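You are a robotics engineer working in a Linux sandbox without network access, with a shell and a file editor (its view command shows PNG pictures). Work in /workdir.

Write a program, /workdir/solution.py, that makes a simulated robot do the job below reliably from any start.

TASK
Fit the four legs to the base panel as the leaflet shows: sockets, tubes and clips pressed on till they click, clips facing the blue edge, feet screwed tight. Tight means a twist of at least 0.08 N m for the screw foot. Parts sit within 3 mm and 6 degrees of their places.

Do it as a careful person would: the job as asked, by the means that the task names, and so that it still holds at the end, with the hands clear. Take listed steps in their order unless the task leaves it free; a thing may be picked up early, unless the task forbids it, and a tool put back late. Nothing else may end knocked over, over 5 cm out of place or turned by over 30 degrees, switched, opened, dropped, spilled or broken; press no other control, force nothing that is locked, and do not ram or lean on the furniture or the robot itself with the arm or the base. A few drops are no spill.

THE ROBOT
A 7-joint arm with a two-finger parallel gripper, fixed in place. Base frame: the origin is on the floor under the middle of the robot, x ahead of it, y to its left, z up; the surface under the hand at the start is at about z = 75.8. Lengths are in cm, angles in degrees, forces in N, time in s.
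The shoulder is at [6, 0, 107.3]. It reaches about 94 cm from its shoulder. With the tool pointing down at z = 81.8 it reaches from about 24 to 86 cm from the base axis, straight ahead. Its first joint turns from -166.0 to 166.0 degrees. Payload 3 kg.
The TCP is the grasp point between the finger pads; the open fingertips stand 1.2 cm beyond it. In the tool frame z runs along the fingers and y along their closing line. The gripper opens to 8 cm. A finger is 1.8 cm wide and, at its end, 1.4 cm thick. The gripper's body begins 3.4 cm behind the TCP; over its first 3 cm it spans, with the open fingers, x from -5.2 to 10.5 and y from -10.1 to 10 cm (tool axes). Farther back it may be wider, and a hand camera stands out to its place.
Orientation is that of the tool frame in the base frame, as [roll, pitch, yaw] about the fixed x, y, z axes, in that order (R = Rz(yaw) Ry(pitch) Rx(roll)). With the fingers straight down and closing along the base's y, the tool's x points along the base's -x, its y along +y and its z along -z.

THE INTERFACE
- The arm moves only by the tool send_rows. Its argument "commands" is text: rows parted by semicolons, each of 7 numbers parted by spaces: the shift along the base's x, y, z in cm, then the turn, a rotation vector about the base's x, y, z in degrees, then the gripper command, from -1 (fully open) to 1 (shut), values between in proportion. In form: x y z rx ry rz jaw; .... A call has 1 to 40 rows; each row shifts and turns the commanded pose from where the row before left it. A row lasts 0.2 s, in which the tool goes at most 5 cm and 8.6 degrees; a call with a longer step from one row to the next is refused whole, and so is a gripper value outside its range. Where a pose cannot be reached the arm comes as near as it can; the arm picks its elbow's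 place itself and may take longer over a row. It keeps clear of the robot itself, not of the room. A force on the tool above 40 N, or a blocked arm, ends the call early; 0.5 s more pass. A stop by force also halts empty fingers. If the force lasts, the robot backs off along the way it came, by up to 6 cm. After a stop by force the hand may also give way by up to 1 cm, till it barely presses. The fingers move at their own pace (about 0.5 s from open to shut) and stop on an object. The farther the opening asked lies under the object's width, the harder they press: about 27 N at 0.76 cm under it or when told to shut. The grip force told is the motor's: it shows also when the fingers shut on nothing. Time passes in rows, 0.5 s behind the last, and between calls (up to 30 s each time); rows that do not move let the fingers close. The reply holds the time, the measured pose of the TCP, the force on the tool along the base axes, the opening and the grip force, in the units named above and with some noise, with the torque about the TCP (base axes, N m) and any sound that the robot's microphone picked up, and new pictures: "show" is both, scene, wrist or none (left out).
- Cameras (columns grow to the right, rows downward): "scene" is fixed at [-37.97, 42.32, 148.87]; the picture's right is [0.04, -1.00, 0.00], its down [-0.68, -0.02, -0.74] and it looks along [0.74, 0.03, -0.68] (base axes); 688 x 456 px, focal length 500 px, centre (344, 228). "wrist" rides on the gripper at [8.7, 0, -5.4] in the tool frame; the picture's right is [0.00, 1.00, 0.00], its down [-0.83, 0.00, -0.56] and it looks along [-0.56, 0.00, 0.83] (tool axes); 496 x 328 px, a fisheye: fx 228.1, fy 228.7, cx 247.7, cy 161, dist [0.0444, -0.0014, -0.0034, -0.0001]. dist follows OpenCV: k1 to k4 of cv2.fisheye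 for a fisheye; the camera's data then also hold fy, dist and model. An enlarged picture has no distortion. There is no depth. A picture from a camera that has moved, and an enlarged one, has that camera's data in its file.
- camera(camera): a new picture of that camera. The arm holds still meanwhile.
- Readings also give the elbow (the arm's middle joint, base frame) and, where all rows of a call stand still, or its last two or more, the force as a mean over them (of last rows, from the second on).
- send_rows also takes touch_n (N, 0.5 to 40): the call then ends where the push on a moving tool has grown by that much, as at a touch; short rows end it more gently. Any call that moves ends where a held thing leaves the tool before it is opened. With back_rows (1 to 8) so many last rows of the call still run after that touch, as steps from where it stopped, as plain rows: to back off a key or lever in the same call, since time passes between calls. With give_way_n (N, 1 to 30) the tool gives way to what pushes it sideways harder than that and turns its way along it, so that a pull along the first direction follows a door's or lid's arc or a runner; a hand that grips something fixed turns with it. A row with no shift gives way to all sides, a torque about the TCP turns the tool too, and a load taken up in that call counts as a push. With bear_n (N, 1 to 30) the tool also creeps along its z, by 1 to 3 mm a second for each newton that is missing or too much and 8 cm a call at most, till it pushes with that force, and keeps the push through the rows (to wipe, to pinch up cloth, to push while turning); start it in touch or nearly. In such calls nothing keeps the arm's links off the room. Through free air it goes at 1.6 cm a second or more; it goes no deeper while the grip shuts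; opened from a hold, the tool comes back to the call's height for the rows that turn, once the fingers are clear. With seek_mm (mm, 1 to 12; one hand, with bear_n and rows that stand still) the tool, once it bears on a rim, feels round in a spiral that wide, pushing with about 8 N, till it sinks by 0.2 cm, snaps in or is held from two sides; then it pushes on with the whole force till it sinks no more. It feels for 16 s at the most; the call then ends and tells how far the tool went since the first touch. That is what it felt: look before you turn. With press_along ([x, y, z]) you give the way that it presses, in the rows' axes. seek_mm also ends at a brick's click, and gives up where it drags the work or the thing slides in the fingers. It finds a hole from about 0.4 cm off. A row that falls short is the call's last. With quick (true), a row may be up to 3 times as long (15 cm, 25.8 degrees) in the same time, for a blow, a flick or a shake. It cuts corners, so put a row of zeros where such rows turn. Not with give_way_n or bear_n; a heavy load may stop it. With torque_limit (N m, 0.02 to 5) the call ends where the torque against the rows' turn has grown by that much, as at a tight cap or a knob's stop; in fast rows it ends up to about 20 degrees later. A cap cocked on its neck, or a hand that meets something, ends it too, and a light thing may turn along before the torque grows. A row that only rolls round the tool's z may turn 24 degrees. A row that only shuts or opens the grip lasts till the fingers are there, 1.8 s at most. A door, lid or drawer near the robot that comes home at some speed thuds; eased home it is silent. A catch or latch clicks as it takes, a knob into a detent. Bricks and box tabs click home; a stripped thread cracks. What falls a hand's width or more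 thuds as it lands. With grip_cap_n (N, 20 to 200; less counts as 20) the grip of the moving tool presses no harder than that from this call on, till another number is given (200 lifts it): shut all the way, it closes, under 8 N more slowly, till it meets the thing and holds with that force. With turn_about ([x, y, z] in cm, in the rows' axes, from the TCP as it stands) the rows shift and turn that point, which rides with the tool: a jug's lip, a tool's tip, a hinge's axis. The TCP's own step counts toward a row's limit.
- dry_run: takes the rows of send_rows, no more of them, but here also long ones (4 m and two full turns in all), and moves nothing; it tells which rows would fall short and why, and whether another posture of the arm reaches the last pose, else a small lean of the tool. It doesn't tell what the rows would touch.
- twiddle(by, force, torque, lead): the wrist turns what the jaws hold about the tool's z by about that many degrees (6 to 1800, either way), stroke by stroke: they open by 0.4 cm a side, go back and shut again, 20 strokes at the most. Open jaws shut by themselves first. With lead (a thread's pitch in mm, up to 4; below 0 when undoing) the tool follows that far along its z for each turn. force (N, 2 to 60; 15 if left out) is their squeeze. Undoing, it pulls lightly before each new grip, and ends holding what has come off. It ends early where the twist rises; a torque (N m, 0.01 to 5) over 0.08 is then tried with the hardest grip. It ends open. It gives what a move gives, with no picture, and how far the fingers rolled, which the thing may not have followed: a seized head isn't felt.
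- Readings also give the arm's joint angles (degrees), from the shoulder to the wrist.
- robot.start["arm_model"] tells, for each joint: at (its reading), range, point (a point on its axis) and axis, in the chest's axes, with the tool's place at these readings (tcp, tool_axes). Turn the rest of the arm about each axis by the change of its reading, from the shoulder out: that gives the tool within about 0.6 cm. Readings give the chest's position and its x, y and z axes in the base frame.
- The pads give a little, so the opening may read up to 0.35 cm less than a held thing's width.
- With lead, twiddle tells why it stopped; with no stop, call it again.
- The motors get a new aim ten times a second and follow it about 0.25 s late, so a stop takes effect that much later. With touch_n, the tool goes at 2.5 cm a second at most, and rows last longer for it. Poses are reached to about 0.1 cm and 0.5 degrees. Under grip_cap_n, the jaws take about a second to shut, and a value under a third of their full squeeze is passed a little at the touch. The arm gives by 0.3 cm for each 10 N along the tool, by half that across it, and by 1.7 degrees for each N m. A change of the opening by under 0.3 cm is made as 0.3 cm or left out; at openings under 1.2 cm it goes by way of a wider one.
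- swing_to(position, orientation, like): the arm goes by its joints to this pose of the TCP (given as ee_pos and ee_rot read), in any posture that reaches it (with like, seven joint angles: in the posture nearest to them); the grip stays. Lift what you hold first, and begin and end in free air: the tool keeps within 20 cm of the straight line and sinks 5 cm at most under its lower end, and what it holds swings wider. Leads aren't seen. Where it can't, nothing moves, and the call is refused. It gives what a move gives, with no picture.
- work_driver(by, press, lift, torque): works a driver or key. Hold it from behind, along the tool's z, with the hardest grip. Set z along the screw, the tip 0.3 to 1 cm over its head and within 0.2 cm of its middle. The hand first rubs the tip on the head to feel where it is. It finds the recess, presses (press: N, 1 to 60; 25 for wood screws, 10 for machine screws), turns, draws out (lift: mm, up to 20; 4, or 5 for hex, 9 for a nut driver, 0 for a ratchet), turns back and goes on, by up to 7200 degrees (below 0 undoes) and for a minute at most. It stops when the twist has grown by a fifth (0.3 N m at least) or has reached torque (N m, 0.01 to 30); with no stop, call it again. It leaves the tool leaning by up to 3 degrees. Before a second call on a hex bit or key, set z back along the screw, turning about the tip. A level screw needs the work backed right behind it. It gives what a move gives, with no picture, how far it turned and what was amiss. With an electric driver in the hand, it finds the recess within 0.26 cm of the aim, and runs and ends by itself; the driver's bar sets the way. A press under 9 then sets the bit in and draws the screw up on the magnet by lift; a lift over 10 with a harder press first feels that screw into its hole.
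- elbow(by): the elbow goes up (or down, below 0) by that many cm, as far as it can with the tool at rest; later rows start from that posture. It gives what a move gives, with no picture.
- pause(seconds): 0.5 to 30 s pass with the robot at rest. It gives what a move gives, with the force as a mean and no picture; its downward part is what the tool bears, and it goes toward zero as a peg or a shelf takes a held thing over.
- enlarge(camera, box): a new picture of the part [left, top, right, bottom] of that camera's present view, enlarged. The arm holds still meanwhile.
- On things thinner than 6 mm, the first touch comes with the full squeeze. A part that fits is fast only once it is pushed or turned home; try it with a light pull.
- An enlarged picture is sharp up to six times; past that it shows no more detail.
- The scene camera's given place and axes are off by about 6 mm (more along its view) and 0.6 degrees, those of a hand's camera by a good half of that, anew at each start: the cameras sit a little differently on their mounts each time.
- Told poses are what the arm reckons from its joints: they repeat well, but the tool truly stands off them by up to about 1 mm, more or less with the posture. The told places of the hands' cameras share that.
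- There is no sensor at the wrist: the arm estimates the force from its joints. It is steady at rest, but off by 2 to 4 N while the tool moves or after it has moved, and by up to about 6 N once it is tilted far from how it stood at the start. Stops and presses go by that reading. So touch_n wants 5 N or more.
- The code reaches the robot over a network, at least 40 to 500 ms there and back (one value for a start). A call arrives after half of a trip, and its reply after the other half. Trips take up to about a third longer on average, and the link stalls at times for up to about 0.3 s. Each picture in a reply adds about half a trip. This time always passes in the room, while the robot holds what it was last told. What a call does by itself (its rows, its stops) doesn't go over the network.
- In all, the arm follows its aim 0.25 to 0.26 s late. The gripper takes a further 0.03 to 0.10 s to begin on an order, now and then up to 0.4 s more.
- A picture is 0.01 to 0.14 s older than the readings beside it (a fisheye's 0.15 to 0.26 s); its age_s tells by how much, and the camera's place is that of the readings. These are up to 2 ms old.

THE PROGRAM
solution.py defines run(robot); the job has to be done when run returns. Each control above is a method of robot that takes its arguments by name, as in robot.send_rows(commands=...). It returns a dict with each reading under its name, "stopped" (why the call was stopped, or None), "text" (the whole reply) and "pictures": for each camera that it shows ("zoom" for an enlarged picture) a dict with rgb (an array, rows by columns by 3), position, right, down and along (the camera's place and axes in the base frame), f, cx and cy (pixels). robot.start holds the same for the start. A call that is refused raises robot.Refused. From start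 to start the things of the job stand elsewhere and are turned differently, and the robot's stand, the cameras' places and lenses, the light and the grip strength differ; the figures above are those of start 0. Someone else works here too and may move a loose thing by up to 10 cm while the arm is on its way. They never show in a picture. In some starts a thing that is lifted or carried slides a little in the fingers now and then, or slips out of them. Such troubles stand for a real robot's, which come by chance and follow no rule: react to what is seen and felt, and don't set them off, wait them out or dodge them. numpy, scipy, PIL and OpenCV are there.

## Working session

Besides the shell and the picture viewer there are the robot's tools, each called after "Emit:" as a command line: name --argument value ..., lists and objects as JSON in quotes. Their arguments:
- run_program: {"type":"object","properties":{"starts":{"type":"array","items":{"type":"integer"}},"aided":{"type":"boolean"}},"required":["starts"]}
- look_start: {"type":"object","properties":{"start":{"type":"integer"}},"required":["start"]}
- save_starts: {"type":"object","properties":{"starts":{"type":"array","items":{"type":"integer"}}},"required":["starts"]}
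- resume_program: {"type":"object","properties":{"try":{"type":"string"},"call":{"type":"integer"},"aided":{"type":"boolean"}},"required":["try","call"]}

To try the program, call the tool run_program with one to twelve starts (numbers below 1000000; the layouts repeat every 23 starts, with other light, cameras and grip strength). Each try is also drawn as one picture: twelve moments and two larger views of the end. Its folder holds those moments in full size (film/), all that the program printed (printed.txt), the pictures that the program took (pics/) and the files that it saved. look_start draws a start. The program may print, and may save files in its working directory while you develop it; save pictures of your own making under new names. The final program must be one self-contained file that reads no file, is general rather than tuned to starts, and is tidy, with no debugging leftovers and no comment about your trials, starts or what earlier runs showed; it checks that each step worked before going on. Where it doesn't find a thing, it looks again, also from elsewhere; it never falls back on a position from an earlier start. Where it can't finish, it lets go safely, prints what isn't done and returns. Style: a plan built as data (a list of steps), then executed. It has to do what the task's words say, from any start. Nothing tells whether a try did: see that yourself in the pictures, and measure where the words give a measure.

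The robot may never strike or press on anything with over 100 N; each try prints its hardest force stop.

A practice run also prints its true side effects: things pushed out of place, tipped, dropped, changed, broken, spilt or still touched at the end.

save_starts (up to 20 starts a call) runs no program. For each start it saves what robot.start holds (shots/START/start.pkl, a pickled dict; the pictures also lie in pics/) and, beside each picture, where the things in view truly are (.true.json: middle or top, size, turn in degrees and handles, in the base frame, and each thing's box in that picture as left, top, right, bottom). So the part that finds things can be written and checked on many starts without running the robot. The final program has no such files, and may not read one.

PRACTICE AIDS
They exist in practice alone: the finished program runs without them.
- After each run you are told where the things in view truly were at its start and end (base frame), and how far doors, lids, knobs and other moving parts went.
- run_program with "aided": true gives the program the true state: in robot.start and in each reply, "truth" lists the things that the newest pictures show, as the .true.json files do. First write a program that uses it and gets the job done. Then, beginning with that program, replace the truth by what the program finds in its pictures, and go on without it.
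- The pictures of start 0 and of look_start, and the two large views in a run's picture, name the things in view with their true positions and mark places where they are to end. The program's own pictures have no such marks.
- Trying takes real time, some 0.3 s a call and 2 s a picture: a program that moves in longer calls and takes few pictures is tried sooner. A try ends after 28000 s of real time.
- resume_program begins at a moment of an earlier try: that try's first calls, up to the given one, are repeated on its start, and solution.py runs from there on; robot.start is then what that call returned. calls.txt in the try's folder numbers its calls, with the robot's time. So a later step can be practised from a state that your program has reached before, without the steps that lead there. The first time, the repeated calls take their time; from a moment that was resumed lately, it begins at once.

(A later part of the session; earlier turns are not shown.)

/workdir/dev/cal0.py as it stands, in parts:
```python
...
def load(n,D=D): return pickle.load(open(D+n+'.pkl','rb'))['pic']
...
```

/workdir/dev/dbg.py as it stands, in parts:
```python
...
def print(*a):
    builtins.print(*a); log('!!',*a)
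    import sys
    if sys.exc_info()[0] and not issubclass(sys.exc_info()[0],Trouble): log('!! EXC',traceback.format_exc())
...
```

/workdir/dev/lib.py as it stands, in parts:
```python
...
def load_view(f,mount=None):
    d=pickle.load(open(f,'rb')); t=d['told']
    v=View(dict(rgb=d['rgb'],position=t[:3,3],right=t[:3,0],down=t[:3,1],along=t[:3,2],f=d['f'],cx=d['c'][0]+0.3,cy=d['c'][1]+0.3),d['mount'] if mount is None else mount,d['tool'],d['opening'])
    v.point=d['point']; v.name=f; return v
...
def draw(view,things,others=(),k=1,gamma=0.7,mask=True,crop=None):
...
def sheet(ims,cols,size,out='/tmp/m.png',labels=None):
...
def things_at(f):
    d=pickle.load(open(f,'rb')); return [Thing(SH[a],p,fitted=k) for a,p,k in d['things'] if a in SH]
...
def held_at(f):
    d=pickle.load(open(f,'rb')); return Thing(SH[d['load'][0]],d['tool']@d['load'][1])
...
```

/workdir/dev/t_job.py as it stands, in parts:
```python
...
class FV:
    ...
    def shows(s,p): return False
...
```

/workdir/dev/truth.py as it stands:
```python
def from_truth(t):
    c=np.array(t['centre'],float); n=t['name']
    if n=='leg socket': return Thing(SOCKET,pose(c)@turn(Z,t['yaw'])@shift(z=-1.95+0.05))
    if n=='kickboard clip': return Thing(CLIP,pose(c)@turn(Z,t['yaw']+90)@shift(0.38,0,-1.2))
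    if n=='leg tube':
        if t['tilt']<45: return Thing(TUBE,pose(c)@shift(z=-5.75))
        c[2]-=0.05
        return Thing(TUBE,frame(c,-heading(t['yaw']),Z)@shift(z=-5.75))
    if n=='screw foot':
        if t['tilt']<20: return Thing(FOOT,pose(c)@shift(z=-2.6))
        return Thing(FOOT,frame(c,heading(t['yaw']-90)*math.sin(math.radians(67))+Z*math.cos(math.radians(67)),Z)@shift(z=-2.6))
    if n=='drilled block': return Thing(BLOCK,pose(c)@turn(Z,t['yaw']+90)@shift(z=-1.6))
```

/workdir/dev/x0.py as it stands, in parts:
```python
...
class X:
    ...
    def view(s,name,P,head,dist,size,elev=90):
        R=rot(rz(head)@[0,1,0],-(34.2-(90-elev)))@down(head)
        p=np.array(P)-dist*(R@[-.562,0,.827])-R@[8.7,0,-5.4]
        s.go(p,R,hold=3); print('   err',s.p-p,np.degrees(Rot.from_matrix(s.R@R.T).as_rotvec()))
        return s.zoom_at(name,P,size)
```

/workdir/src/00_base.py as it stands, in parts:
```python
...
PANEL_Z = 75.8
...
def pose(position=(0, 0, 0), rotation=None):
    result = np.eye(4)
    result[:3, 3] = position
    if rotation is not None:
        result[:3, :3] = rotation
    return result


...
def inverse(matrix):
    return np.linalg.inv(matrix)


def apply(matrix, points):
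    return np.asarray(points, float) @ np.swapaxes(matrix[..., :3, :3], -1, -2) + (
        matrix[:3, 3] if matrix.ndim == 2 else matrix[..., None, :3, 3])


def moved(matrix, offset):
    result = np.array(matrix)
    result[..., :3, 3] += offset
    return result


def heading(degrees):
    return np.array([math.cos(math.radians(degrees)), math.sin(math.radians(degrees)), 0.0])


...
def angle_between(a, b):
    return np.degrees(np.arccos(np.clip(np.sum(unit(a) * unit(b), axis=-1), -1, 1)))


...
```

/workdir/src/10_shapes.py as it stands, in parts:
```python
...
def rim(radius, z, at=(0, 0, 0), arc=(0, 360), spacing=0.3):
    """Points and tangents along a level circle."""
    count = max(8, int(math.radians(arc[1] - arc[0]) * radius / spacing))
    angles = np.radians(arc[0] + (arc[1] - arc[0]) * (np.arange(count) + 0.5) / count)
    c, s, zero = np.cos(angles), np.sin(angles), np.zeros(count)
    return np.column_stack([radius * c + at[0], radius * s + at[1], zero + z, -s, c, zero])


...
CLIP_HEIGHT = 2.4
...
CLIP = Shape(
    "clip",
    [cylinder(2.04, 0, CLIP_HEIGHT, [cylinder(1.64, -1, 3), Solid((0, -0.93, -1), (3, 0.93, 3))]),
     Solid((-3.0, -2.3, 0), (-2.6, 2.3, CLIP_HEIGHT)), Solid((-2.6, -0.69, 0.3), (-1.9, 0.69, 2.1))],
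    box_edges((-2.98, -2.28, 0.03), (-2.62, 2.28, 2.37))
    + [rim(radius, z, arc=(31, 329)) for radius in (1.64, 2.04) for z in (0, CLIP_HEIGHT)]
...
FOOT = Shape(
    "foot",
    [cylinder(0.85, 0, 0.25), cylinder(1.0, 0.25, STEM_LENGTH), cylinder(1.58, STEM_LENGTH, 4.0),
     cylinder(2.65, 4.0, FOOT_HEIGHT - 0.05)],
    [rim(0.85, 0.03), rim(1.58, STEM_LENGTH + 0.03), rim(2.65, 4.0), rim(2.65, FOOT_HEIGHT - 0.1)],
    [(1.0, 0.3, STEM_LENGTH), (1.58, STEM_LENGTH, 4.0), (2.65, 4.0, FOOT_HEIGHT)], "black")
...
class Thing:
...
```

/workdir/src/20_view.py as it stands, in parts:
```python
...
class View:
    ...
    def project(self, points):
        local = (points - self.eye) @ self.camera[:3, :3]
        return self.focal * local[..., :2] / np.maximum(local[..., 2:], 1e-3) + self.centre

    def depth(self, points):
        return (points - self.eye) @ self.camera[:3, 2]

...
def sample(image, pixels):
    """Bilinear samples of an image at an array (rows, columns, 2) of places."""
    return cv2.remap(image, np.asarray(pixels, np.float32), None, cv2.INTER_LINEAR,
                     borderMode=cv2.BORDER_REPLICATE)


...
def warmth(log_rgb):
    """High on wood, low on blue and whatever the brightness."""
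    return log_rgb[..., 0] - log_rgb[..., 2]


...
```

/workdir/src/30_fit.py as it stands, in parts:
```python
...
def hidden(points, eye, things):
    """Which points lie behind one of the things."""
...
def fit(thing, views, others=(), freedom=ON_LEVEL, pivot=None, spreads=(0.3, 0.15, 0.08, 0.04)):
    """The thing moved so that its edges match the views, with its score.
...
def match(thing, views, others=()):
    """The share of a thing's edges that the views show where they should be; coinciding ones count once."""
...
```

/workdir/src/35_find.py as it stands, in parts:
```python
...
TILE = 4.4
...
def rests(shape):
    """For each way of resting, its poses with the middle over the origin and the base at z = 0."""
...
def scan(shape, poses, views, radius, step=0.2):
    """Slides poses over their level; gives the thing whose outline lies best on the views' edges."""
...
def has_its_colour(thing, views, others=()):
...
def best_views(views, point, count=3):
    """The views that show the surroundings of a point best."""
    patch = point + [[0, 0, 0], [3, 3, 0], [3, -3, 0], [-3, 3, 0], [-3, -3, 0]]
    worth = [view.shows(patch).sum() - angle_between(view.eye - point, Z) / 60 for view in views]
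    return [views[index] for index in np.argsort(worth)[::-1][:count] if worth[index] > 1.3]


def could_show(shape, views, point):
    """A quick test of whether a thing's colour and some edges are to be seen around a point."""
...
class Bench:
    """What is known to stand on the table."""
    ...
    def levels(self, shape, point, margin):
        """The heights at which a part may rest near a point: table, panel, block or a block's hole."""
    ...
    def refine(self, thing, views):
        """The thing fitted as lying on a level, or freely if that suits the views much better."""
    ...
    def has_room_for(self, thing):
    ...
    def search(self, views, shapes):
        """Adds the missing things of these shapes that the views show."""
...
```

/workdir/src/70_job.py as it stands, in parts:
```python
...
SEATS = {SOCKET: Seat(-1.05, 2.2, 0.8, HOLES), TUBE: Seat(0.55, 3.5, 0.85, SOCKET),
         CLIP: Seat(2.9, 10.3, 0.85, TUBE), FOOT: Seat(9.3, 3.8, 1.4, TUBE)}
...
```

```bash
cd /workdir; sed -n 985,1022p runs/022_start35/log.txt | cut -c1-230; ls runs/022_start35/v*.pkl | tail -130 | head -30 | xargs -n1 basename | tr '\n' ' '
```

```text
    766 send_ 1787.10 [59.44, 22.92, 83.43] [180.0, 29.9, 39.8] F [-1.4, -2.1, 0.9] w 4.00 q    
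    767 send_ 1791.10 [57.11, 20.99, 78.29] [-179.5, 30.3, 39.5] F [-0.4, -0.4, -0.3] w 4.00 q   {'touch_n': 9} 
    768 send_ 1792.80 [57.18, 21.0, 78.15] [180.0, 29.5, 39.8] F [-1.1, -0.2, 0.4] w 4.00 q    
    769 send_ 1794.20 [57.18, 21.0, 78.16] [180.0, 29.5, 39.8] F [-1.2, -0.3, 0.4] w 2.03 q    
took w 2.03
    770 send_ 1796.40 [57.13, 21.01, 81.73] [180.0, 29.5, 39.7] F [-0.7, -0.9, -3.1] w 2.03 q    
set_down [33.21 40.18 78.59] 1
    771 swing 1798.20 [57.13, 20.99, 86.72] [-179.9, 29.5, 39.8] F [-2.2, -1.1, -0.7] w 2.03 q [16, 33, 10, 101, -13, 76, -188] dq 0.5  
    772 swing 1801.30 [55.66, 30.66, 100.97] [138.8, -29.0, 38.5] F [0.6, 0.4, -0.3] w 2.03 q [31, 5, 9, 128, -72, 45, -115] dq 3.9  
    773 swing 1804.20 [30.25, 36.64, 102.15] [-179.9, -56.7, 39.7] F [-1.1, 1.3, 1.8] w 2.03 q [55, -22, -1, 156, -130, 15, -42] dq 1.2  
    774 swing 1806.50 [31.95, 39.16, 82.21] [-179.6, -56.7, 39.5] F [-1.1, 0.6, 1.3] w 2.03 q [61, 15, 0, 149, -154, 42, -8] dq 0.4  
    775 send_ 1808.00 [31.96, 39.16, 82.2] [179.8, -56.2, 40.4] F [-0.7, 0.3, 0.9] w 2.03 q    
    776 picture [33.2 40.2 82.1] 6.50
see_load 776 score 0.69 tcp moved [-0.08  0.05 -0.16] [-0.2  0.6  0.5] TRUE-est [ 0.09  0.05 -0.03] yaw 129.0 tilt 94
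    777 send_ 1811.10 [32.09, 39.25, 79.62] [179.8, -56.2, 40.4] F [-0.5, -1.1, 1.7] w 2.03 q    
    778 send_ 1813.30 [32.04, 39.32, 78.72] [179.2, -55.9, 41.4] F [-0.8, -1.2, 3.7] w 2.03 q   {'touch_n': 9} 
    779 send_ 1815.00 [32.03, 39.31, 78.73] [179.6, -55.7, 41.1] F [-0.6, -0.8, 3.9] w 2.21 q    
    780 send_ 1816.60 [32.03, 39.32, 78.73] [179.6, -55.7, 41.1] F [-0.5, -0.7, 3.9] w 2.63 q    
    781 send_ 1818.10 [32.03, 39.32, 78.73] [179.6, -55.7, 41.1] F [-0.5, -0.7, 3.9] w 4.03 q    
    782 send_ 1820.60 [28.3, 36.08, 82.07] [179.6, -55.7, 41.1] F [-1.1, 0.8, -0.3] w 4.03 q    
take foot [32.41 39.57 77.74] (-15, 0) cost 0.98 open 7.30 path 2
    783 send_ 1823.50 [28.32, 36.08, 82.06] [179.6, -55.7, 41.1] F [-1.1, 0.7, -0.4] w 7.33 q    
    784 swing 1826.00 [28.27, 36.0, 93.07] [179.8, -55.5, 40.9] F [-0.4, 0.8, 0.7] w 7.33 q [59, -11, 1, 159, -144, 27, -22] dq 0.6  
    785 swing 1827.90 [34.58, 46.29, 96.05] [179.6, -55.4, 41.0] F [-1.8, -3.1, 1.6] w 7.33 q [57, 3, 1, 137, -136, 20, -33] dq 2.1  
    786 swing 1830.20 [55.44, 51.51, 101.69] [-123.5, -45.2, -71.7] F [-2.7, 1.2, 0.7] w 7.33 q [54, 26, 2, 104, -88, 55, -17] dq 1.6  
    787 swing 1832.50 [56.26, 46.11, 92.97] [-142.0, -29.5, -123.8] F [-2.2, -0.7, 1.4] w 7.33 q [52, 48, 3, 71, -41, 90, -2] dq 1.7  
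    788 swing 1834.80 [41.61, 49.66, 87.22] [-179.7, -52.5, -140.1] F [-2.0, -1.4, -1.6] w 7.33 q [50, 70, 2, 37, 8, 124, 13] dq 0.2  
    789 swing 1837.10 [37.54, 43.93, 82.24] [-179.7, -52.5, -140.0] F [-2.2, 2.2, -1.8] w 7.33 q [50, 52, 2, 78, 8, 102, 9] dq 0.5  
    790 send_ 1838.70 [37.53, 43.96, 82.24] [-179.7, -52.5, -140.0] F [-2.2, 2.2, -1.7] w 7.33 q    
    791 picture [32.4 39.6 77.7] 5.50
!! put in the front right foot: the foot is not where it was
recover
    792 send_ 1840.90 [37.53, 43.95, 82.11] [-179.7, -52.5, -140.0] F [-2.4, 1.8, -1.4] w 8.01 q    
    793 send_ 1843.40 [41.13, 46.94, 85.83] [-179.7, -52.5, -140.0] F [-1.6, -1.3, -1.1] w 8.01 q    
    794 send_ 1844.60 [41.12, 46.94, 85.81] [-179.7, -52.5, -140.0] F [-1.6, -1.4, -1.0] w 8.01 q    
    795 swing 1846.50 [37.93, 48.01, 96.97] [-167.0, -36.1, -151.7] F [-2.6, 0.3, -0.8] w 8.01 q [55, 36, 0, 80, 4, 102, 22] dq 1.0  
    796 swing 1848.40 [33.3, 46.29, 97.04] [-164.8, -18.9, -156.1] F [-0.8, 2.1, 0.6] w 8.01 q [60, 18, -1, 106, -1, 79, 34] dq 0.5  
    797 send_ 1849.60 [33.31, 46.29, 97.03] [-164.8, -19.0, -156.1] F [-0.6, 2.3, 0.5] w 8.01 q    
v0565.pkl v0578.pkl v0581.pkl v0586.pkl v0595.pkl v0604.pkl v0608.pkl v0617.pkl v0621.pkl v0630.pkl v0637.pkl v0641.pkl v0652.pkl v0657.pkl v0670.pkl v0673.pkl v0678.pkl v0693.pkl v0696.pkl v0702.pkl v0715.pkl v0727.pkl v0738.pkl v0741.pkl v0746.pkl v0757.pkl v0760.pkl v0765.pkl v0776.pkl v0791.pkl 
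```

```bash
cd /workdir; grep -n -B3 -A22 'DROP tube' runs/022_start37/log.txt | cut -c1-200 | head -60; sed -n 434,444p runs/022_start37/log.txt | cut -c1-200
```

```text
244-took w 3.06
245-    201 send_ 329.40 [20.26, 40.15, 79.08] [-180.0, -0.4, -114.1] F [-1.6, 1.7, -2.4] w 3.06 q    
246-    202 swing 332.00 [31.18, 44.08, 87.97] [179.7, -41.5, -169.8] F [-1.9, 2.4, -0.5] w 3.06 q [46, 27, 5, 112, 25, 76, 28] dq 0.6  
247:DROP tube [33.72 44.54 85.68] uv 0 23
248-    203 send_ 333.10 [31.17, 44.09, 87.96] [179.7, -41.4, -169.8] F [-2.0, 2.3, 0.2] w 5.54 q    
249-    204 send_ 334.40 [31.17, 44.09, 87.97] [179.7, -41.4, -169.8] F [-2.0, 2.3, 0.3] w 5.54 q    
250-    205 send_ 335.60 [31.17, 44.09, 87.97] [179.7, -41.4, -169.8] F [-2.0, 2.3, 0.3] w 0.00 q    
251-!! press on the rear left tube: practice drop
252-recover
253-    206 send_ 336.90 [31.17, 44.09, 87.97] [179.7, -41.4, -169.8] F [-2.0, 2.3, 0.3] w 8.01 q    
254-    207 swing 338.40 [30.78, 44.94, 98.03] [-177.7, -9.3, -151.1] F [-1.4, -0.3, -1.8] w 8.01 q [54, 5, 6, 124, 3, 60, 30] dq 6.0  
255-    208 send_ 339.30 [30.79, 44.93, 98.03] [-177.7, -9.4, -151.1] F [-1.3, -0.2, -1.8] w 8.01 q    
256-    209 picture [31.2 44.1 75.8] 19
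257-    210 swing 341.40 [35.04, 43.48, 97.76] [170.4, -12.4, -116.0] F [-0.5, 1.9, 0.3] w 8.01 q [48, 10, 6, 119, 7, 66, -12] dq 5.7  
258-    211 send_ 342.30 [35.01, 43.5, 97.76] [170.4, -12.4, -116.1] F [-0.4, 1.6, 0.4] w 8.01 q    
259-    212 picture [31.2 44.1 75.8] 19
260-stock [0, 0, 0, 0, 0] l0.91 b0.86 b0.86 t0.91 f0.88 f0.87 t0.86 t0.83 f0.83 f0.81 c0.80 c0.80 t0.60 T 388.79
261-== tube 0 T 388.79
262-    213 swing 350.70 [23.18, 45.05, 92.25] [-158.6, -8.8, -119.2] F [-0.8, -0.6, -1.2] w 8.01 q [74, 9, 1, 130, -23, 57, 27] dq 0.7  
263-    214 swing 352.60 [9.6, 44.98, 88.52] [-144.8, 12.2, -106.3] F [1.1, 0.5, -0.6] w 8.01 q [97, 7, -2, 142, -52, 49, 67] dq 0.3  
264-    215 send_ 353.50 [9.63, 44.99, 88.54] [-144.8, 12.1, -106.4] F [0.7, 0.9, -0.6] w 8.01 q    
265-    216 picture [19.9 46.  75.6] 7
266-see_again 216 [ 0.06 -0.04  0.  ] score 0.77 TRUE-est [0.06 0.   0.01] yaw -48.0 tilt 90
267-bore 216 0.00 0.53
268-    217 swing 357.10 [30.55, 63.62, 85.33] [-172.3, 25.2, -95.7] F [-0.5, 0.7, 0.5] w 8.01 q [70, 34, -1, 115, -3, 4, -10] dq 0.7  
269-    218 send_ 358.00 [30.52, 63.62, 85.34] [-172.3, 25.2, -95.7] F [-0.3, 0.6, 0.5] w 8.01 q    
!! press on the front right tube: no tube can be gripped
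recover
    344 send_ 628.20 [31.55, 38.9, 85.56] [-4.4, -89.5, 109.5] F [-1.8, -0.3, -0.7] w 7.99 q    
    345 swing 630.30 [29.45, 42.88, 95.38] [-168.2, -35.5, -94.8] F [-0.8, 1.4, -0.5] w 7.99 q [67, 16, 2, 114, -21, 82, -10] dq 3.3  
    346 send_ 631.10 [29.48, 42.9, 95.44] [-168.2, -35.5, -94.8] F [-0.6, 0.6, -1.1] w 7.99 q    
    347 picture [33.1 33.1 75.8] 19
    348 swing 633.00 [40.79, 35.26, 96.56] [163.5, -23.5, -113.1] F [-3.4, 0.6, -0.1] w 7.99 q [42, 14, 2, 113, 6, 80, -23] dq 1.3  
    349 send_ 633.90 [40.77, 35.28, 96.56] [163.7, -23.6, -113.1] F [-3.4, 1.2, -0.2] w 7.99 q    
    350 picture [33.1 33.1 75.8] 19
stock [0, 0, 0, 0, 0] l0.91 b0.86 b0.86 f0.88 f0.87 f0.83 f0.81 c0.80 c0.80 t0.60 T 737.08
== tube 3 T 737.08
```

```bash
cd /workdir; cat > /tmp/a.py <<'E'
exec(open('/workdir/dev/lib.py').read())
ims=[];L=[]
for f in ['022_start35/v0776','022_start35/v0791','022_start35/v0798','022_start35/v0802','022_start37/v0209','022_start37/v0216','022_start37/v0347']:
    f='runs/'+f+'.pkl'
    if not os.path.exists(f):
        print('no',f); continue
    v=load_view(f); th=things_at(f); d=pickle.load(open(f,'rb'))
    ims.append(draw(v,[t for t in th if t.shape in SEATS],th)); L.append(f[9:])
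    print(f,[(t['name'],t['centre'],t['tilt'],t['yaw']) for t in d['truth'] if np.linalg.norm(np.array(t['centre'])-d['point'])<12])
sheet(ims,3,480,labels=L)
E
python /tmp/a.py; ls runs/022_start35/v0[78]*.pkl | xargs -n1 basename | tr '\n' ' '
```

```text
runs/022_start35/v0776.pkl [('screw foot', [33.2, 40.1, 82.1], 94, 129.0)]
runs/022_start35/v0791.pkl [('screw foot', [33.4, 40.5, 77.7], 67, 135.0)]
runs/022_start35/v0798.pkl [('screw foot', [33.4, 40.5, 77.7], 67, 135.0)]
no runs/022_start35/v0802.pkl
runs/022_start37/v0209.pkl [('leg socket', [33.1, 33.1, 76.8], 0, -45.0), ('leg tube', [24.3, 49.8, 75.6], 90, -48.0)]
runs/022_start37/v0216.pkl [('leg tube', [24.3, 49.8, 75.6], 90, -48.0), ('drilled block', [20.5, 53.8, 75.6], 0, -45.0)]
runs/022_start37/v0347.pkl [('leg socket', [33.1, 33.1, 76.7], 0, -45.0), ('leg tube', [33.1, 33.1, 82.1], 0, 93.0)]
v0702.pkl v0715.pkl v0727.pkl v0738.pkl v0741.pkl v0746.pkl v0757.pkl v0760.pkl v0765.pkl v0776.pkl v0791.pkl v0798.pkl v0801.pkl v0804.pkl v0807.pkl v0810.pkl v0813.pkl v0816.pkl v0819.pkl v0822.pkl v0825.pkl v0828.pkl v0831.pkl v0834.pkl v0837.pkl v0840.pkl v0843.pkl v0846.pkl v0849.pkl v0853.pkl v0856.pkl v0859.pkl v0862.pkl v0865.pkl v0868.pkl v0871.pkl v0874.pkl v0877.pkl v0880.pkl v0883.pkl v0886.pkl v0889.pkl v0892.pkl v0895.pkl 
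```

View /tmp/m.png

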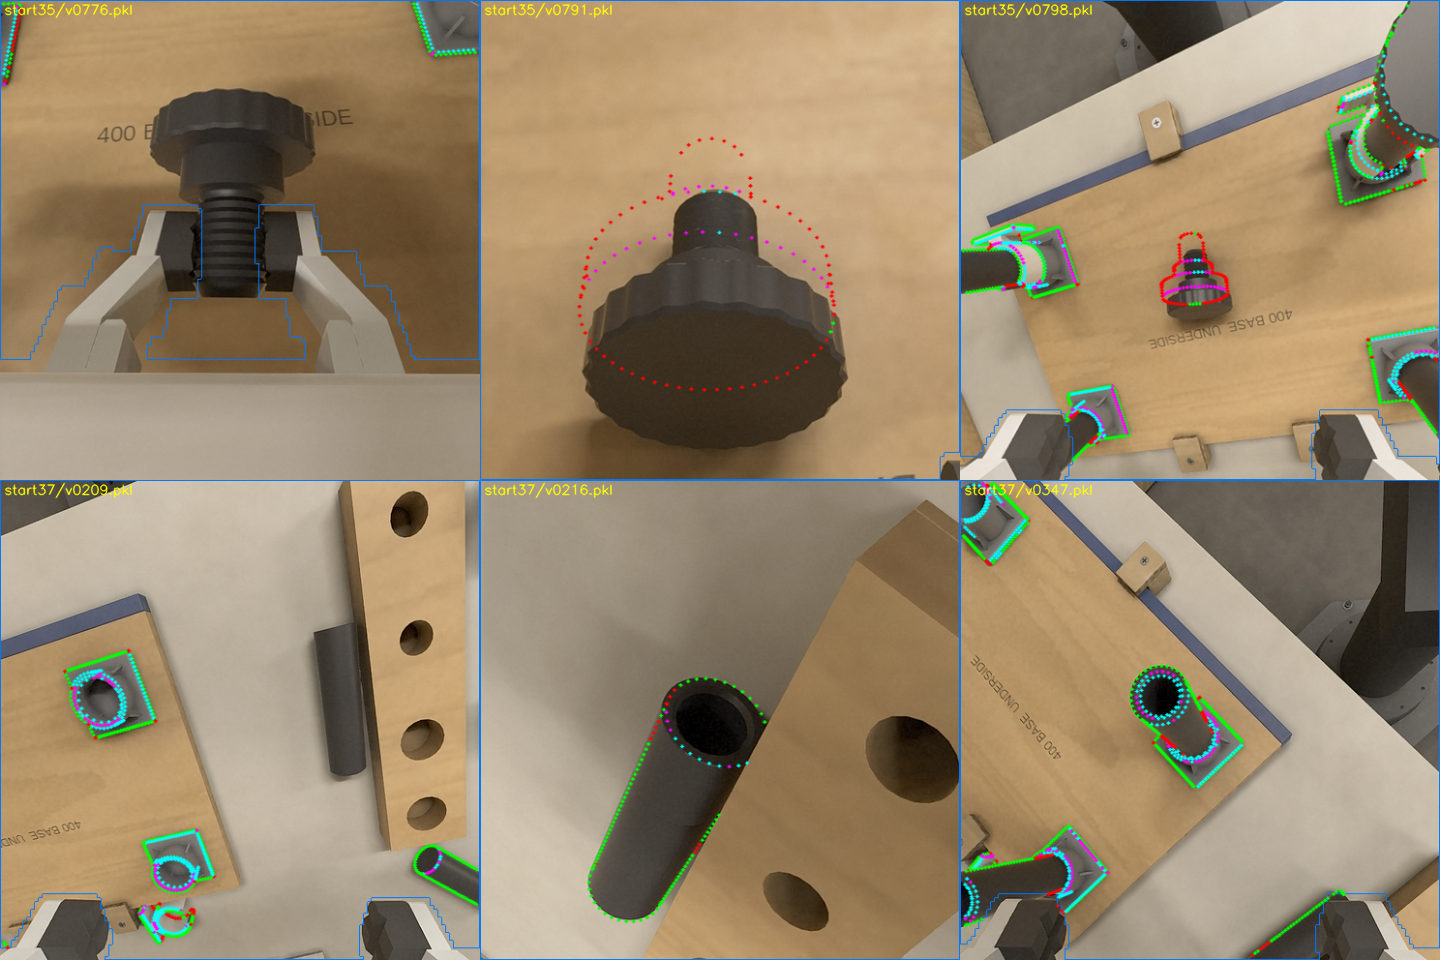

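```bash
cd /workdir; cat > /tmp/a.py <<'E'
exec(open('/workdir/dev/lib.py').read())
fs=['runs/022_start35/v0798.pkl','runs/022_start35/v0801.pkl']
vs=[load_view(f) for f in fs]; th=things_at(fs[0])
b=Bench(th[0].pose); b.things+=[t for t in th[2:] if t.fitted or t.shape is not FOOT]
p=np.array([33.4,40.5,77.7])
print([v.neutral for v in vs])
tiles=b.tiles(); tiles=tiles[np.linalg.norm((tiles-p)[:,:2],axis=1)<4]
for t in tiles:
    seen=best_views(vs,t+2.5*Z); print(t,len(seen),seen and could_show(FOOT,seen,t+2.5*Z),b.levels(FOOT,t,TILE/2))
    for poses,odd in rests(FOOT):
        g=scan(FOOT,moved(poses,np.append(t[:2],PANEL_Z)),seen,TILE/2); r=b.refine(g,seen); print('  ',g.score,g.middle,b.has_room_for(g),r.score,has_its_colour(r,seen,b.things))
E
python /tmp/a.py
```

```text
[0.19412699341773987, 0.1849086731672287]
[35.29 38.99 74.  ] 2 True [75.8]
   0.19442724458204336 [34.29 40.79 78.38] True 0.19553014240204564 False
   0.2073890608875129 [34.89 41.19 78.38] True 0.11298724612261553 False
   0.49084398976982097 [33.29 40.59 77.69] True 0.7248404454981173 False
[32.18 42.1  74.  ] 2 True [75.8]
   0.23958333333333334 [33.38 40.9  78.38] True 0.13994182971444305 False
   0.21695129664769133 [34.38 40.9  78.38] True 0.16188123440170096 True
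   0.6043272481406355 [33.38 40.7  77.69] True 0.7248362228071341 False
```

```bash
cd /workdir; cat > /tmp/a.py <<'E'
exec(open('/workdir/dev/lib.py').read())
# colour statistics of known things over many wide views
import collections
R=collections.defaultdict(list)
for d in sorted(glob.glob('runs/02[12]_start*')):
    for f in sorted(glob.glob(d+'/v*.pkl'))[14:]:
        D=pickle.load(open(f,'rb'))
        if not D['things'] or D['load']: continue
        v=load_view(f)
        if v.focal>900: continue
        th=things_at(f)
        for t in th:
            if t.shape in SEATS and v.shows(t.middle) and match(t,[v],[o for o in th if o is not t])>0.55:
                points=apply(t.pose,t.shape.skin); points=points[v.shows(points)&~hidden(points,v.eye,th)]
                ring=t.middle+rim(np.linalg.norm(t.shape.bounds.half)+0.5,0)[:,:3]; ring=ring[v.shows(ring)]
                if len(points)>20 and len(ring)>10:
                    i,a=(sample(v.log_rgb,v.project(g)[None])[0] for g in (points,ring))
                    R[t.shape.name,np.median(warmth(a))-v.neutral>0.25].append((np.median(i[:,0])-np.percentile(a[:,0],70),np.median(warmth(i))-v.neutral,np.median(warmth(a))-v.neutral))
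for k,x in sorted(R.items()):
    x=np.array(x); print(k,len(x),'light',np.percentile(x[:,0],[0,2,50,98,100]),'warm',np.percentile(x[:,1],[0,2,50,98,100]),'around',np.percentile(x[:,2],[0,50,100]))
E
OMP_NUM_THREADS=1 python /tmp/a.py
```

```text
('clip', np.False_) 191 light [-0.39 -0.37 -0.09  0.29  0.35] warm [-0.25 -0.08  0.05  0.22  0.3 ] around [-0.06  0.05  0.25]
('clip', np.True_) 253 light [-0.3  -0.27 -0.03  0.19  0.35] warm [-0.04 -0.01  0.07  0.27  0.29] around [0.25 0.44 0.66]
('foot', np.False_) 187 light [-1.49 -1.45 -1.14 -0.6  -0.12] warm [-0.43 -0.34 -0.01  0.13  0.3 ] around [-0.07  0.02  0.24]
('foot', np.True_) 68 light [-1.45 -1.42 -1.14 -0.63 -0.56] warm [-0.1  -0.09  0.15  0.35  0.36] around [0.28 0.47 0.55]
('socket', np.False_) 116 light [-1.15 -1.11 -0.72 -0.34 -0.12] warm [-0.47 -0.27 -0.02  0.24  0.31] around [0.01 0.05 0.25]
('socket', np.True_) 1002 light [-1.23 -1.09 -0.72 -0.46 -0.3 ] warm [-0.09 -0.07  0.04  0.23  0.32] around [0.26 0.46 0.68]
('tube', np.False_) 302 light [-1.48 -1.44 -1.07 -0.68 -0.39] warm [-0.23 -0.03  0.05  0.26  0.29] around [-0.02  0.03  0.24]
('tube', np.True_) 119 light [-1.48 -1.46 -1.16 -0.73 -0.68] warm [0.04 0.05 0.12 0.2  0.24] around [0.25 0.42 0.56]
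```

```bash
cd /workdir; for d in runs/01[3-9]_* runs/02*; do [ -f $d/log.txt ] && echo "$d takes $(grep -c '^take' $d/log.txt) slips: $(grep 'slipped' $d/log.txt | sed 's/.* \(socket\|tube\|clip\|foot\).*/\1/' | tr '\n' ' ') slides: $(grep see_load $d/log.txt | python -c "
import sys,re
n=0
for l in sys.stdin:
    m=re.search(r'moved \[(.*?)\] \[(.*?)\]',l)
    if m and (max(abs(float(x)) for x in m[1].split())>0.6): n+=1
print(n)")"; done; sed -n 924,941p runs/022_start35/log.txt | cut -c1-200
```

```text
runs/013_start1 takes 17 slips:  slides: 0
runs/013_start11 takes 10 slips:  slides: 0
runs/014_start23 takes 18 slips:  slides: 1
runs/014_start27 takes 18 slips: socket  slides: 1
runs/014_start28 takes 16 slips:  slides: 0
runs/014_start30 takes 14 slips:  slides: 0
runs/014_start34 takes 15 slips:  slides: 0
runs/014_start36 takes 20 slips:  slides: 0
runs/015_start28 takes 0 slips:  slides: 0
runs/016_start34 takes 0 slips:  slides: 0
runs/017_start34 takes 0 slips:  slides: 0
runs/018_start34 takes 0 slips:  slides: 0
runs/019_start34 takes 0 slips:  slides: 0
runs/020_start34 takes 0 slips:  slides: 0
runs/021_start25 takes 15 slips:  slides: 0
runs/021_start26 takes 17 slips:  slides: 0
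runs/021_start29 takes 16 slips: clip  slides: 0
runs/021_start31 takes 16 slips:  slides: 0
runs/021_start32 takes 12 slips: tube clip  slides: 0
runs/021_start33 takes 22 slips: socket socket socket tube clip  slides: 1
runs/021_start42 takes 16 slips:  slides: 0
runs/022_start35 takes 28 slips: socket foot foot foot  slides: 1
runs/022_start37 takes 10 slips:  slides: 0
runs/022_start38 takes 25 slips:  slides: 0
runs/022_start39 takes 26 slips: socket tube foot  slides: 1
runs/022_start40 takes 27 slips:  slides: 0
runs/022_start41 takes 24 slips:  slides: 0
runs/022_start50 takes 21 slips:  slides: 0
take foot [67.2  -2.07 75.93] (-15, 0) cost 1.61 open 7.30 path 2
    722 send_ 1692.30 [70.07, 2.84, 80.0] [-179.8, -49.1, -120.4] F [-2.0, 0.9, 0.4] w 7.28 q    
    723 swing 1693.70 [70.11, 2.92, 85.03] [-179.8, -49.0, -120.3] F [-1.7, -1.6, 0.3] w 7.28 q [17, 54, -5, 71, -30, 92, -38] dq 0.1  
    724 swing 1696.10 [65.25, 2.75, 87.51] [159.5, -28.8, 167.5] F [-0.7, -1.2, 1.0] w 7.28 q [-12, 36, 9, 96, 20, 74, 4] dq 0.3  
    725 swing 1698.50 [63.82, -7.86, 80.5] [-179.9, -52.3, 59.7] F [0.6, 0.4, 2.4] w 7.28 q [-38, 36, 21, 119, 70, 42, 39] dq 0.9  
    726 send_ 1700.10 [63.86, -7.86, 80.41] [179.6, -51.8, 60.2] F [0.1, -0.8, 2.9] w 7.28 q    
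    727 picture [67.2 -2.1 75.9] 5.50
see_again 727 [-0.03 -0.28 -0.04] score 0.77 TRUE-est [0.03 0.05 0.  ] yaw 164.0 tilt 67
    728 send_ 1702.40 [63.81, -8.15, 80.4] [179.9, -52.2, 60.0] F [-0.1, 1.0, 3.5] w 7.28 q    
    729 send_ 1706.40 [66.09, -3.99, 76.72] [179.3, -52.4, 60.6] F [-0.6, -1.2, 2.3] w 7.28 q   {'touch_n': 9} 
    730 send_ 1707.90 [66.2, -4.02, 76.72] [180.0, -52.2, 59.5] F [-1.1, -1.1, 2.7] w 7.28 q    
    731 send_ 1709.80 [66.2, -4.01, 76.72] [180.0, -52.2, 59.5] F [-1.2, -1.2, 2.7] w 5.23 q    
took w 5.23
    732 send_ 1712.00 [66.16, -3.97, 80.29] [180.0, -52.2, 59.5] F [-0.7, -1.6, -1.3] w 5.23 q    
    733 swing 1716.90 [55.22, 18.36, 89.69] [151.8, 15.3, -129.0] F [-1.3, -0.5, 3.1] w 5.23 q [0, 16, 13, 126, 36, 51, -69] dq 1.4  
    734 swing 1718.90 [51.11, 21.86, 92.08] [159.3, 15.7, -87.5] F [-1.9, 2.0, 3.4] w 0.00 q [11, 13, 9, 124, 21, 61, -89] dq 89.3  heard: thud|stopped: the held thing left the tool
!! put in the front right foot: the part slipped out of the fingers
recover
```

```bash
cd /workdir; cat > /tmp/a.py <<'E'
exec(open('/workdir/dev/lib.py').read())
# collect close views of clips with the truth of their tilt
out=[]
for d in sorted(glob.glob('runs/02[12]_start*')+glob.glob('runs/014_start*')):
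    for f in sorted(glob.glob(d+'/v*.pkl'))[10:]:
        D=pickle.load(open(f,'rb'))
        if not D.get('things') or not D.get('truth'): continue
        cands=[t for t in things_at(f) if t.shape is CLIP]
        if D['load'] and D['load'][0]=='clip': cands=[held_at(f)]
        cands=[c for c in cands if np.linalg.norm(c.middle-D['point'])<2]
        if not cands: continue
        v=load_view(f); c=cands[0]
        if v.focal/v.depth(c.middle)<25: continue
        tr=[t for t in D['truth'] if 'clip' in t['name'] and np.linalg.norm(np.array(t['centre'])-c.middle)<2]
        if not tr: continue
        c2=fit(c,[v],(),(0.5,0.5,0.3,3,3,8),spreads=(0.4,0.2,0.1,0.05))
        out.append((f,c2.pose,c2.score,tr[0]['tilt'],bool(D['load']),c.fitted))
        print(f[5:],'%.2f'%c2.score,tr[0]['tilt'],'held' if D['load'] else 'fitted' if c.fitted else '','z %.2f'%c2.pose[2,2],'ang %.0f'%angle_between(v.eye-c2.middle,c2.pose[:3,2]),'px/cm %.0f'%(v.focal/v.depth(c.middle))) if tr[0]['tilt']>75 else None
pickle.dump(out,open('/tmp/clips.pkl','wb')); print(len(out))
E
OMP_NUM_THREADS=1 python /tmp/a.py
```

```text
022_start38/v0517.pkl 0.64 90  z 0.03 ang 98 px/cm 49
022_start38/v0526.pkl 0.67 167 held z -0.98 ang 80 px/cm 40
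022_start38/v0538.pkl 0.81 180  z -1.00 ang 165 px/cm 49
022_start38/v0547.pkl 0.77 180 held z -1.00 ang 175 px/cm 52
022_start38/v0562.pkl 0.76 180 held z -1.00 ang 175 px/cm 52
022_start38/v0579.pkl 0.77 180 held z -1.00 ang 175 px/cm 52
022_start38/v0603.pkl 0.74 179 held z -1.00 ang 175 px/cm 39
022_start38/v0623.pkl 0.80 180  z -1.00 ang 166 px/cm 49
022_start38/v0634.pkl 0.78 180 held z -1.00 ang 175 px/cm 52
022_start38/v0651.pkl 0.76 179 held z -1.00 ang 175 px/cm 52
022_start38/v0667.pkl 0.77 180 held z -1.00 ang 175 px/cm 51
022_start38/v0686.pkl 0.76 179 held z -1.00 ang 175 px/cm 39
022_start38/v0703.pkl 0.68 180  z -1.00 ang 146 px/cm 49
022_start38/v0713.pkl 0.64 180 held z -1.00 ang 123 px/cm 40
022_start38/v0724.pkl 0.83 180  z -1.00 ang 170 px/cm 49
022_start38/v0734.pkl 0.79 180 held z -1.00 ang 171 px/cm 52
022_start38/v0749.pkl 0.79 180 held z -1.00 ang 171 px/cm 52
022_start38/v0766.pkl 0.79 179 held z -1.00 ang 171 px/cm 52
022_start38/v0785.pkl 0.78 180 held z -1.00 ang 171 px/cm 39
022_start38/v0802.pkl 0.83 180  z -1.00 ang 170 px/cm 49
022_start38/v0812.pkl 0.78 180 held z -1.00 ang 171 px/cm 52
022_start38/v0828.pkl 0.80 180 held z -1.00 ang 171 px/cm 52
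022_start38/v0844.pkl 0.80 180 held z -1.00 ang 172 px/cm 52
022_start38/v0865.pkl 0.76 179 held z -1.00 ang 171 px/cm 38
022_start38/v0884.pkl 0.82 180  z -1.00 ang 176 px/cm 49
022_start38/v0895.pkl 0.77 179 held z -1.00 ang 165 px/cm 53
022_start38/v0912.pkl 0.77 180 held z -1.00 ang 165 px/cm 52
022_start38/v0928.pkl 0.77 180 held z -1.00 ang 166 px/cm 52
022_start38/v0949.pkl 0.70 179 held z -1.00 ang 166 px/cm 39
022_start38/v0968.pkl 0.79 180  z -1.00 ang 173 px/cm 48
022_start38/v0979.pkl 0.76 180 held z -1.00 ang 170 px/cm 53
022_start38/v0995.pkl 0.76 179 held z -1.00 ang 170 px/cm 54
022_start38/v1012.pkl 0.75 178 held z -1.00 ang 169 px/cm 53
022_start38/v1033.pkl 0.73 178 held z -1.00 ang 168 px/cm 38
022_start38/v1059.pkl 0.78 179 held z -1.00 ang 165 px/cm 52
022_start38/v1075.pkl 0.77 180 held z -1.00 ang 165 px/cm 53
022_start38/v1092.pkl 0.78 180 held z -1.00 ang 165 px/cm 53
022_start38/v1112.pkl 0.78 180 held z -1.00 ang 166 px/cm 38
022_start40/v0578.pkl 0.64 180 held z 1.00 ang 3 px/cm 49
022_start40/v0595.pkl 0.63 179 held z 1.00 ang 4 px/cm 49
022_start40/v0611.pkl 0.63 180 held z 1.00 ang 3 px/cm 49
022_start40/v0631.pkl 0.69 179 held z 1.00 ang 4 px/cm 37
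022_start40/v0649.pkl 0.77 180  z 1.00 ang 14 px/cm 47
022_start40/v0658.pkl 0.65 180 held z 1.00 ang 5 px/cm 49
022_start40/v0673.pkl 0.64 180 held z 1.00 ang 4 px/cm 49
022_start40/v0688.pkl 0.62 180 held z 1.00 ang 4 px/cm 49
022_start40/v0708.pkl 0.57 180 held z 1.00 ang 5 px/cm 37
022_start40/v0737.pkl 0.68 180 held z 1.00 ang 15 px/cm 50
022_start40/v0752.pkl 0.69 179 held z 1.00 ang 15 px/cm 50
022_start40/v0768.pkl 0.69 180 held z 1.00 ang 14 px/cm 50
022_start40/v0790.pkl 0.68 179 held z 1.00 ang 14 px/cm 36
022_start40/v0818.pkl 0.67 179 held z 1.00 ang 4 px/cm 49
022_start40/v0833.pkl 0.64 180 held z 1.00 ang 4 px/cm 49
022_start40/v0849.pkl 0.64 180 held z 1.00 ang 4 px/cm 49
022_start40/v0869.pkl 0.65 180 held z 1.00 ang 4 px/cm 37
022_start40/v0887.pkl 0.59 180  z 1.00 ang 36 px/cm 47
022_start40/v0895.pkl 0.44 180 held z 1.00 ang 57 px/cm 38
022_start40/v0930.pkl 0.68 179 held z 1.00 ang 4 px/cm 49
022_start40/v0945.pkl 0.66 180 held z 1.00 ang 4 px/cm 49
022_start40/v0960.pkl 0.67 180 held z 1.00 ang 4 px/cm 49
022_start40/v0982.pkl 0.56 180 held z 1.00 ang 4 px/cm 37
022_start40/v0999.pkl 0.59 180  z 1.00 ang 36 px/cm 47
022_start40/v1010.pkl 0.46 180 held z 1.00 ang 58 px/cm 38
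022_start40/v1033.pkl 0.65 180 held z 1.00 ang 8 px/cm 51
022_start40/v1050.pkl 0.67 177 held z 1.00 ang 10 px/cm 51
022_start40/v1067.pkl 0.64 178 held z 1.00 ang 11 px/cm 51
022_start40/v1088.pkl 0.66 179 held z 1.00 ang 11 px/cm 36
022_start41/v0476.pkl 0.74 90  z -0.02 ang 115 px/cm 46
218
```

```bash
cd /workdir; cat > /tmp/a.py <<'E'
exec(open('/workdir/dev/lib.py').read())
C=pickle.load(open('/tmp/clips.pkl','rb'))
want=['022_start38/v0538','022_start38/v0517','022_start38/v0526','022_start38/v0703','022_start38/v0713','022_start41/v0476','022_start40/v0649','022_start40/v0887']
sel=[c for c in C if any(w in c[0] for w in want)]
up=[c for c in C if c[3]<5]
sel+=[up[i] for i in (3,40,80,120)]
ims=[];L=[]
for f,p,s,tilt,held,fitted in sel:
    v=load_view(f); t=Thing(CLIP,p); ims.append(draw(v,[],k=2,mask=False,crop=(t.middle,3.2),gamma=1.2)); L.append(f[9:-4]+' %d'%tilt)
sheet(ims,4,400,labels=L)
E
OMP_NUM_THREADS=1 python /tmp/a.py
```

```text
(no output)
```

View /tmp/m.png

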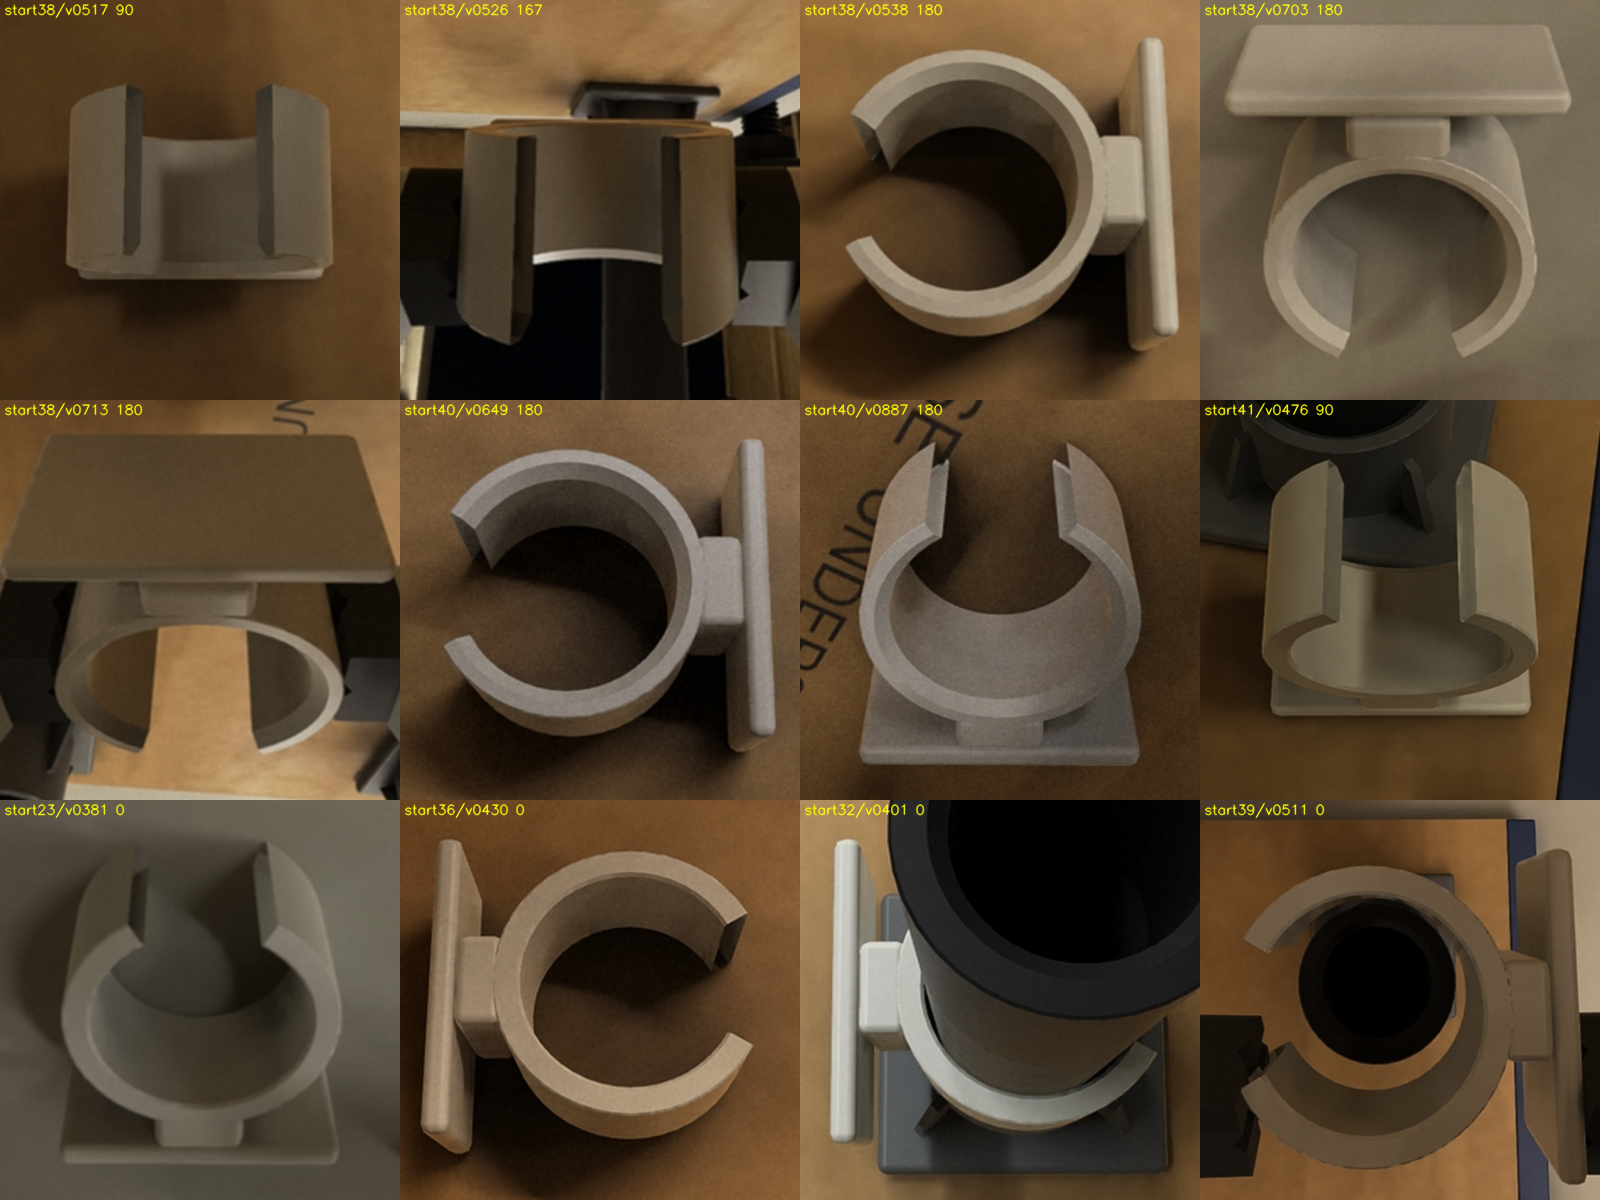

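```bash
cd /workdir; cat > /tmp/a.py <<'E'
exec(open('/workdir/dev/lib.py').read())
C=pickle.load(open('/tmp/clips.pkl','rb'))
def chamfer(clip,view,others,rad=((1.72,1.77),(1.9,1.95))):
    eye=apply(inverse(clip.pose),view.eye); z=CLIP_HEIGHT*(eye[2]>CLIP_HEIGHT/2)
    points=apply(clip.pose,[[r*heading(w)+z*Z for w in range(40,320,4)] for r in np.ravel(rad)])
    seen=(view.shows(points)&~hidden(points.reshape(-1,3),view.eye,others).reshape(4,-1)).all(0)
    light=sample(view.log_rgb.mean(-1),view.project(points))
    step=(light[2:].mean(0)-light[:2].mean(0)).reshape(-1,5).mean(1)
    width=np.linalg.norm(view.project(points[3])-view.project(points[0]),axis=-1).reshape(-1,5).mean(1)
    ok=seen.reshape(-1,5).all(1)&(width>6)
    return z,np.abs(step[ok]),ok.sum()
rows=[]
for f,p,s,tilt,held,fitted in C:
    v=load_view(f); t=Thing(CLIP,p); th=[o for o in things_at(f) if np.linalg.norm(o.middle-t.middle)>1.0 or o.shape is not CLIP]
    z,st,n=chamfer(t,v,th)
    ang=angle_between(v.eye-t.middle,p[:3,2]*(1 if z else -1))
    facing_up=(p[2,2]*(1 if z else -1))>0
    lab='side' if 75<tilt<105 else 'cham' if (tilt>90)==facing_up else 'flat'
    if n>=4: rows.append((lab,np.median(st),np.percentile(st,75),np.percentile(st,30),ang,n,f[9:],fitted,s))
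for lab in('flat','cham','side'):
    R=sorted([r for r in rows if r[0]==lab],key=lambda r:r[1]*(1 if lab=='cham' else -1))
    print(lab,len(R))
    for r in R[:12]: print('   med %.3f p75 %.3f p30 %.3f ang %.0f n %d'%r[1:6],*r[6:8],'%.2f'%r[8])
E
OMP_NUM_THREADS=1 python /tmp/a.py
```

```text
flat 145
   med 0.201 p75 0.238 p30 0.123 ang 80 n 9 start38/v0526.pkl False 0.67
   med 0.056 p75 0.072 p30 0.041 ang 55 n 8 start27/v0396.pkl False 0.61
   med 0.056 p75 0.106 p30 0.014 ang 16 n 7 start40/v0520.pkl True 0.53
   med 0.043 p75 0.069 p30 0.018 ang 16 n 7 start35/v0456.pkl True 0.61
   med 0.042 p75 0.104 p30 0.015 ang 16 n 7 start31/v0428.pkl True 0.60
   med 0.037 p75 0.064 p30 0.030 ang 10 n 7 start32/v0401.pkl True 0.65
   med 0.037 p75 0.088 p30 0.011 ang 15 n 7 start34/v0384.pkl True 0.61
   med 0.034 p75 0.041 p30 0.013 ang 51 n 11 start35/v0491.pkl False 0.71
   med 0.033 p75 0.082 p30 0.014 ang 18 n 7 start36/v0402.pkl True 0.57
   med 0.029 p75 0.090 p30 0.012 ang 16 n 7 start35/v0526.pkl True 0.59
   med 0.027 p75 0.083 p30 0.007 ang 16 n 7 start36/v0452.pkl True 0.55
   med 0.026 p75 0.090 p30 0.021 ang 15 n 7 start23/v0436.pkl True 0.56
cham 65
   med 0.060 p75 0.150 p30 0.049 ang 4 n 14 start38/v0884.pkl False 0.82
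   med 0.070 p75 0.161 p30 0.047 ang 9 n 14 start38/v0865.pkl False 0.76
   med 0.071 p75 0.317 p30 0.039 ang 10 n 14 start38/v0802.pkl False 0.83
   med 0.074 p75 0.117 p30 0.053 ang 14 n 14 start38/v0623.pkl False 0.80
   med 0.079 p75 0.135 p30 0.051 ang 10 n 14 start38/v0724.pkl False 0.83
   med 0.083 p75 0.152 p30 0.054 ang 11 n 14 start40/v1088.pkl False 0.66
   med 0.100 p75 0.146 p30 0.075 ang 4 n 14 start40/v0869.pkl False 0.65
   med 0.110 p75 0.147 p30 0.087 ang 5 n 14 start38/v0603.pkl False 0.74
   med 0.115 p75 0.252 p30 0.089 ang 14 n 14 start40/v0790.pkl False 0.68
   med 0.117 p75 0.282 p30 0.066 ang 9 n 14 start38/v0785.pkl False 0.78
   med 0.118 p75 0.156 p30 0.050 ang 3 n 14 start40/v0611.pkl False 0.63
   med 0.118 p75 0.247 p30 0.055 ang 57 n 9 start38/v0713.pkl False 0.64
side 2
   med 0.051 p75 0.473 p30 0.029 ang 82 n 10 start38/v0517.pkl False 0.64
   med 0.012 p75 0.024 p30 0.011 ang 65 n 10 start41/v0476.pkl False 0.74
```

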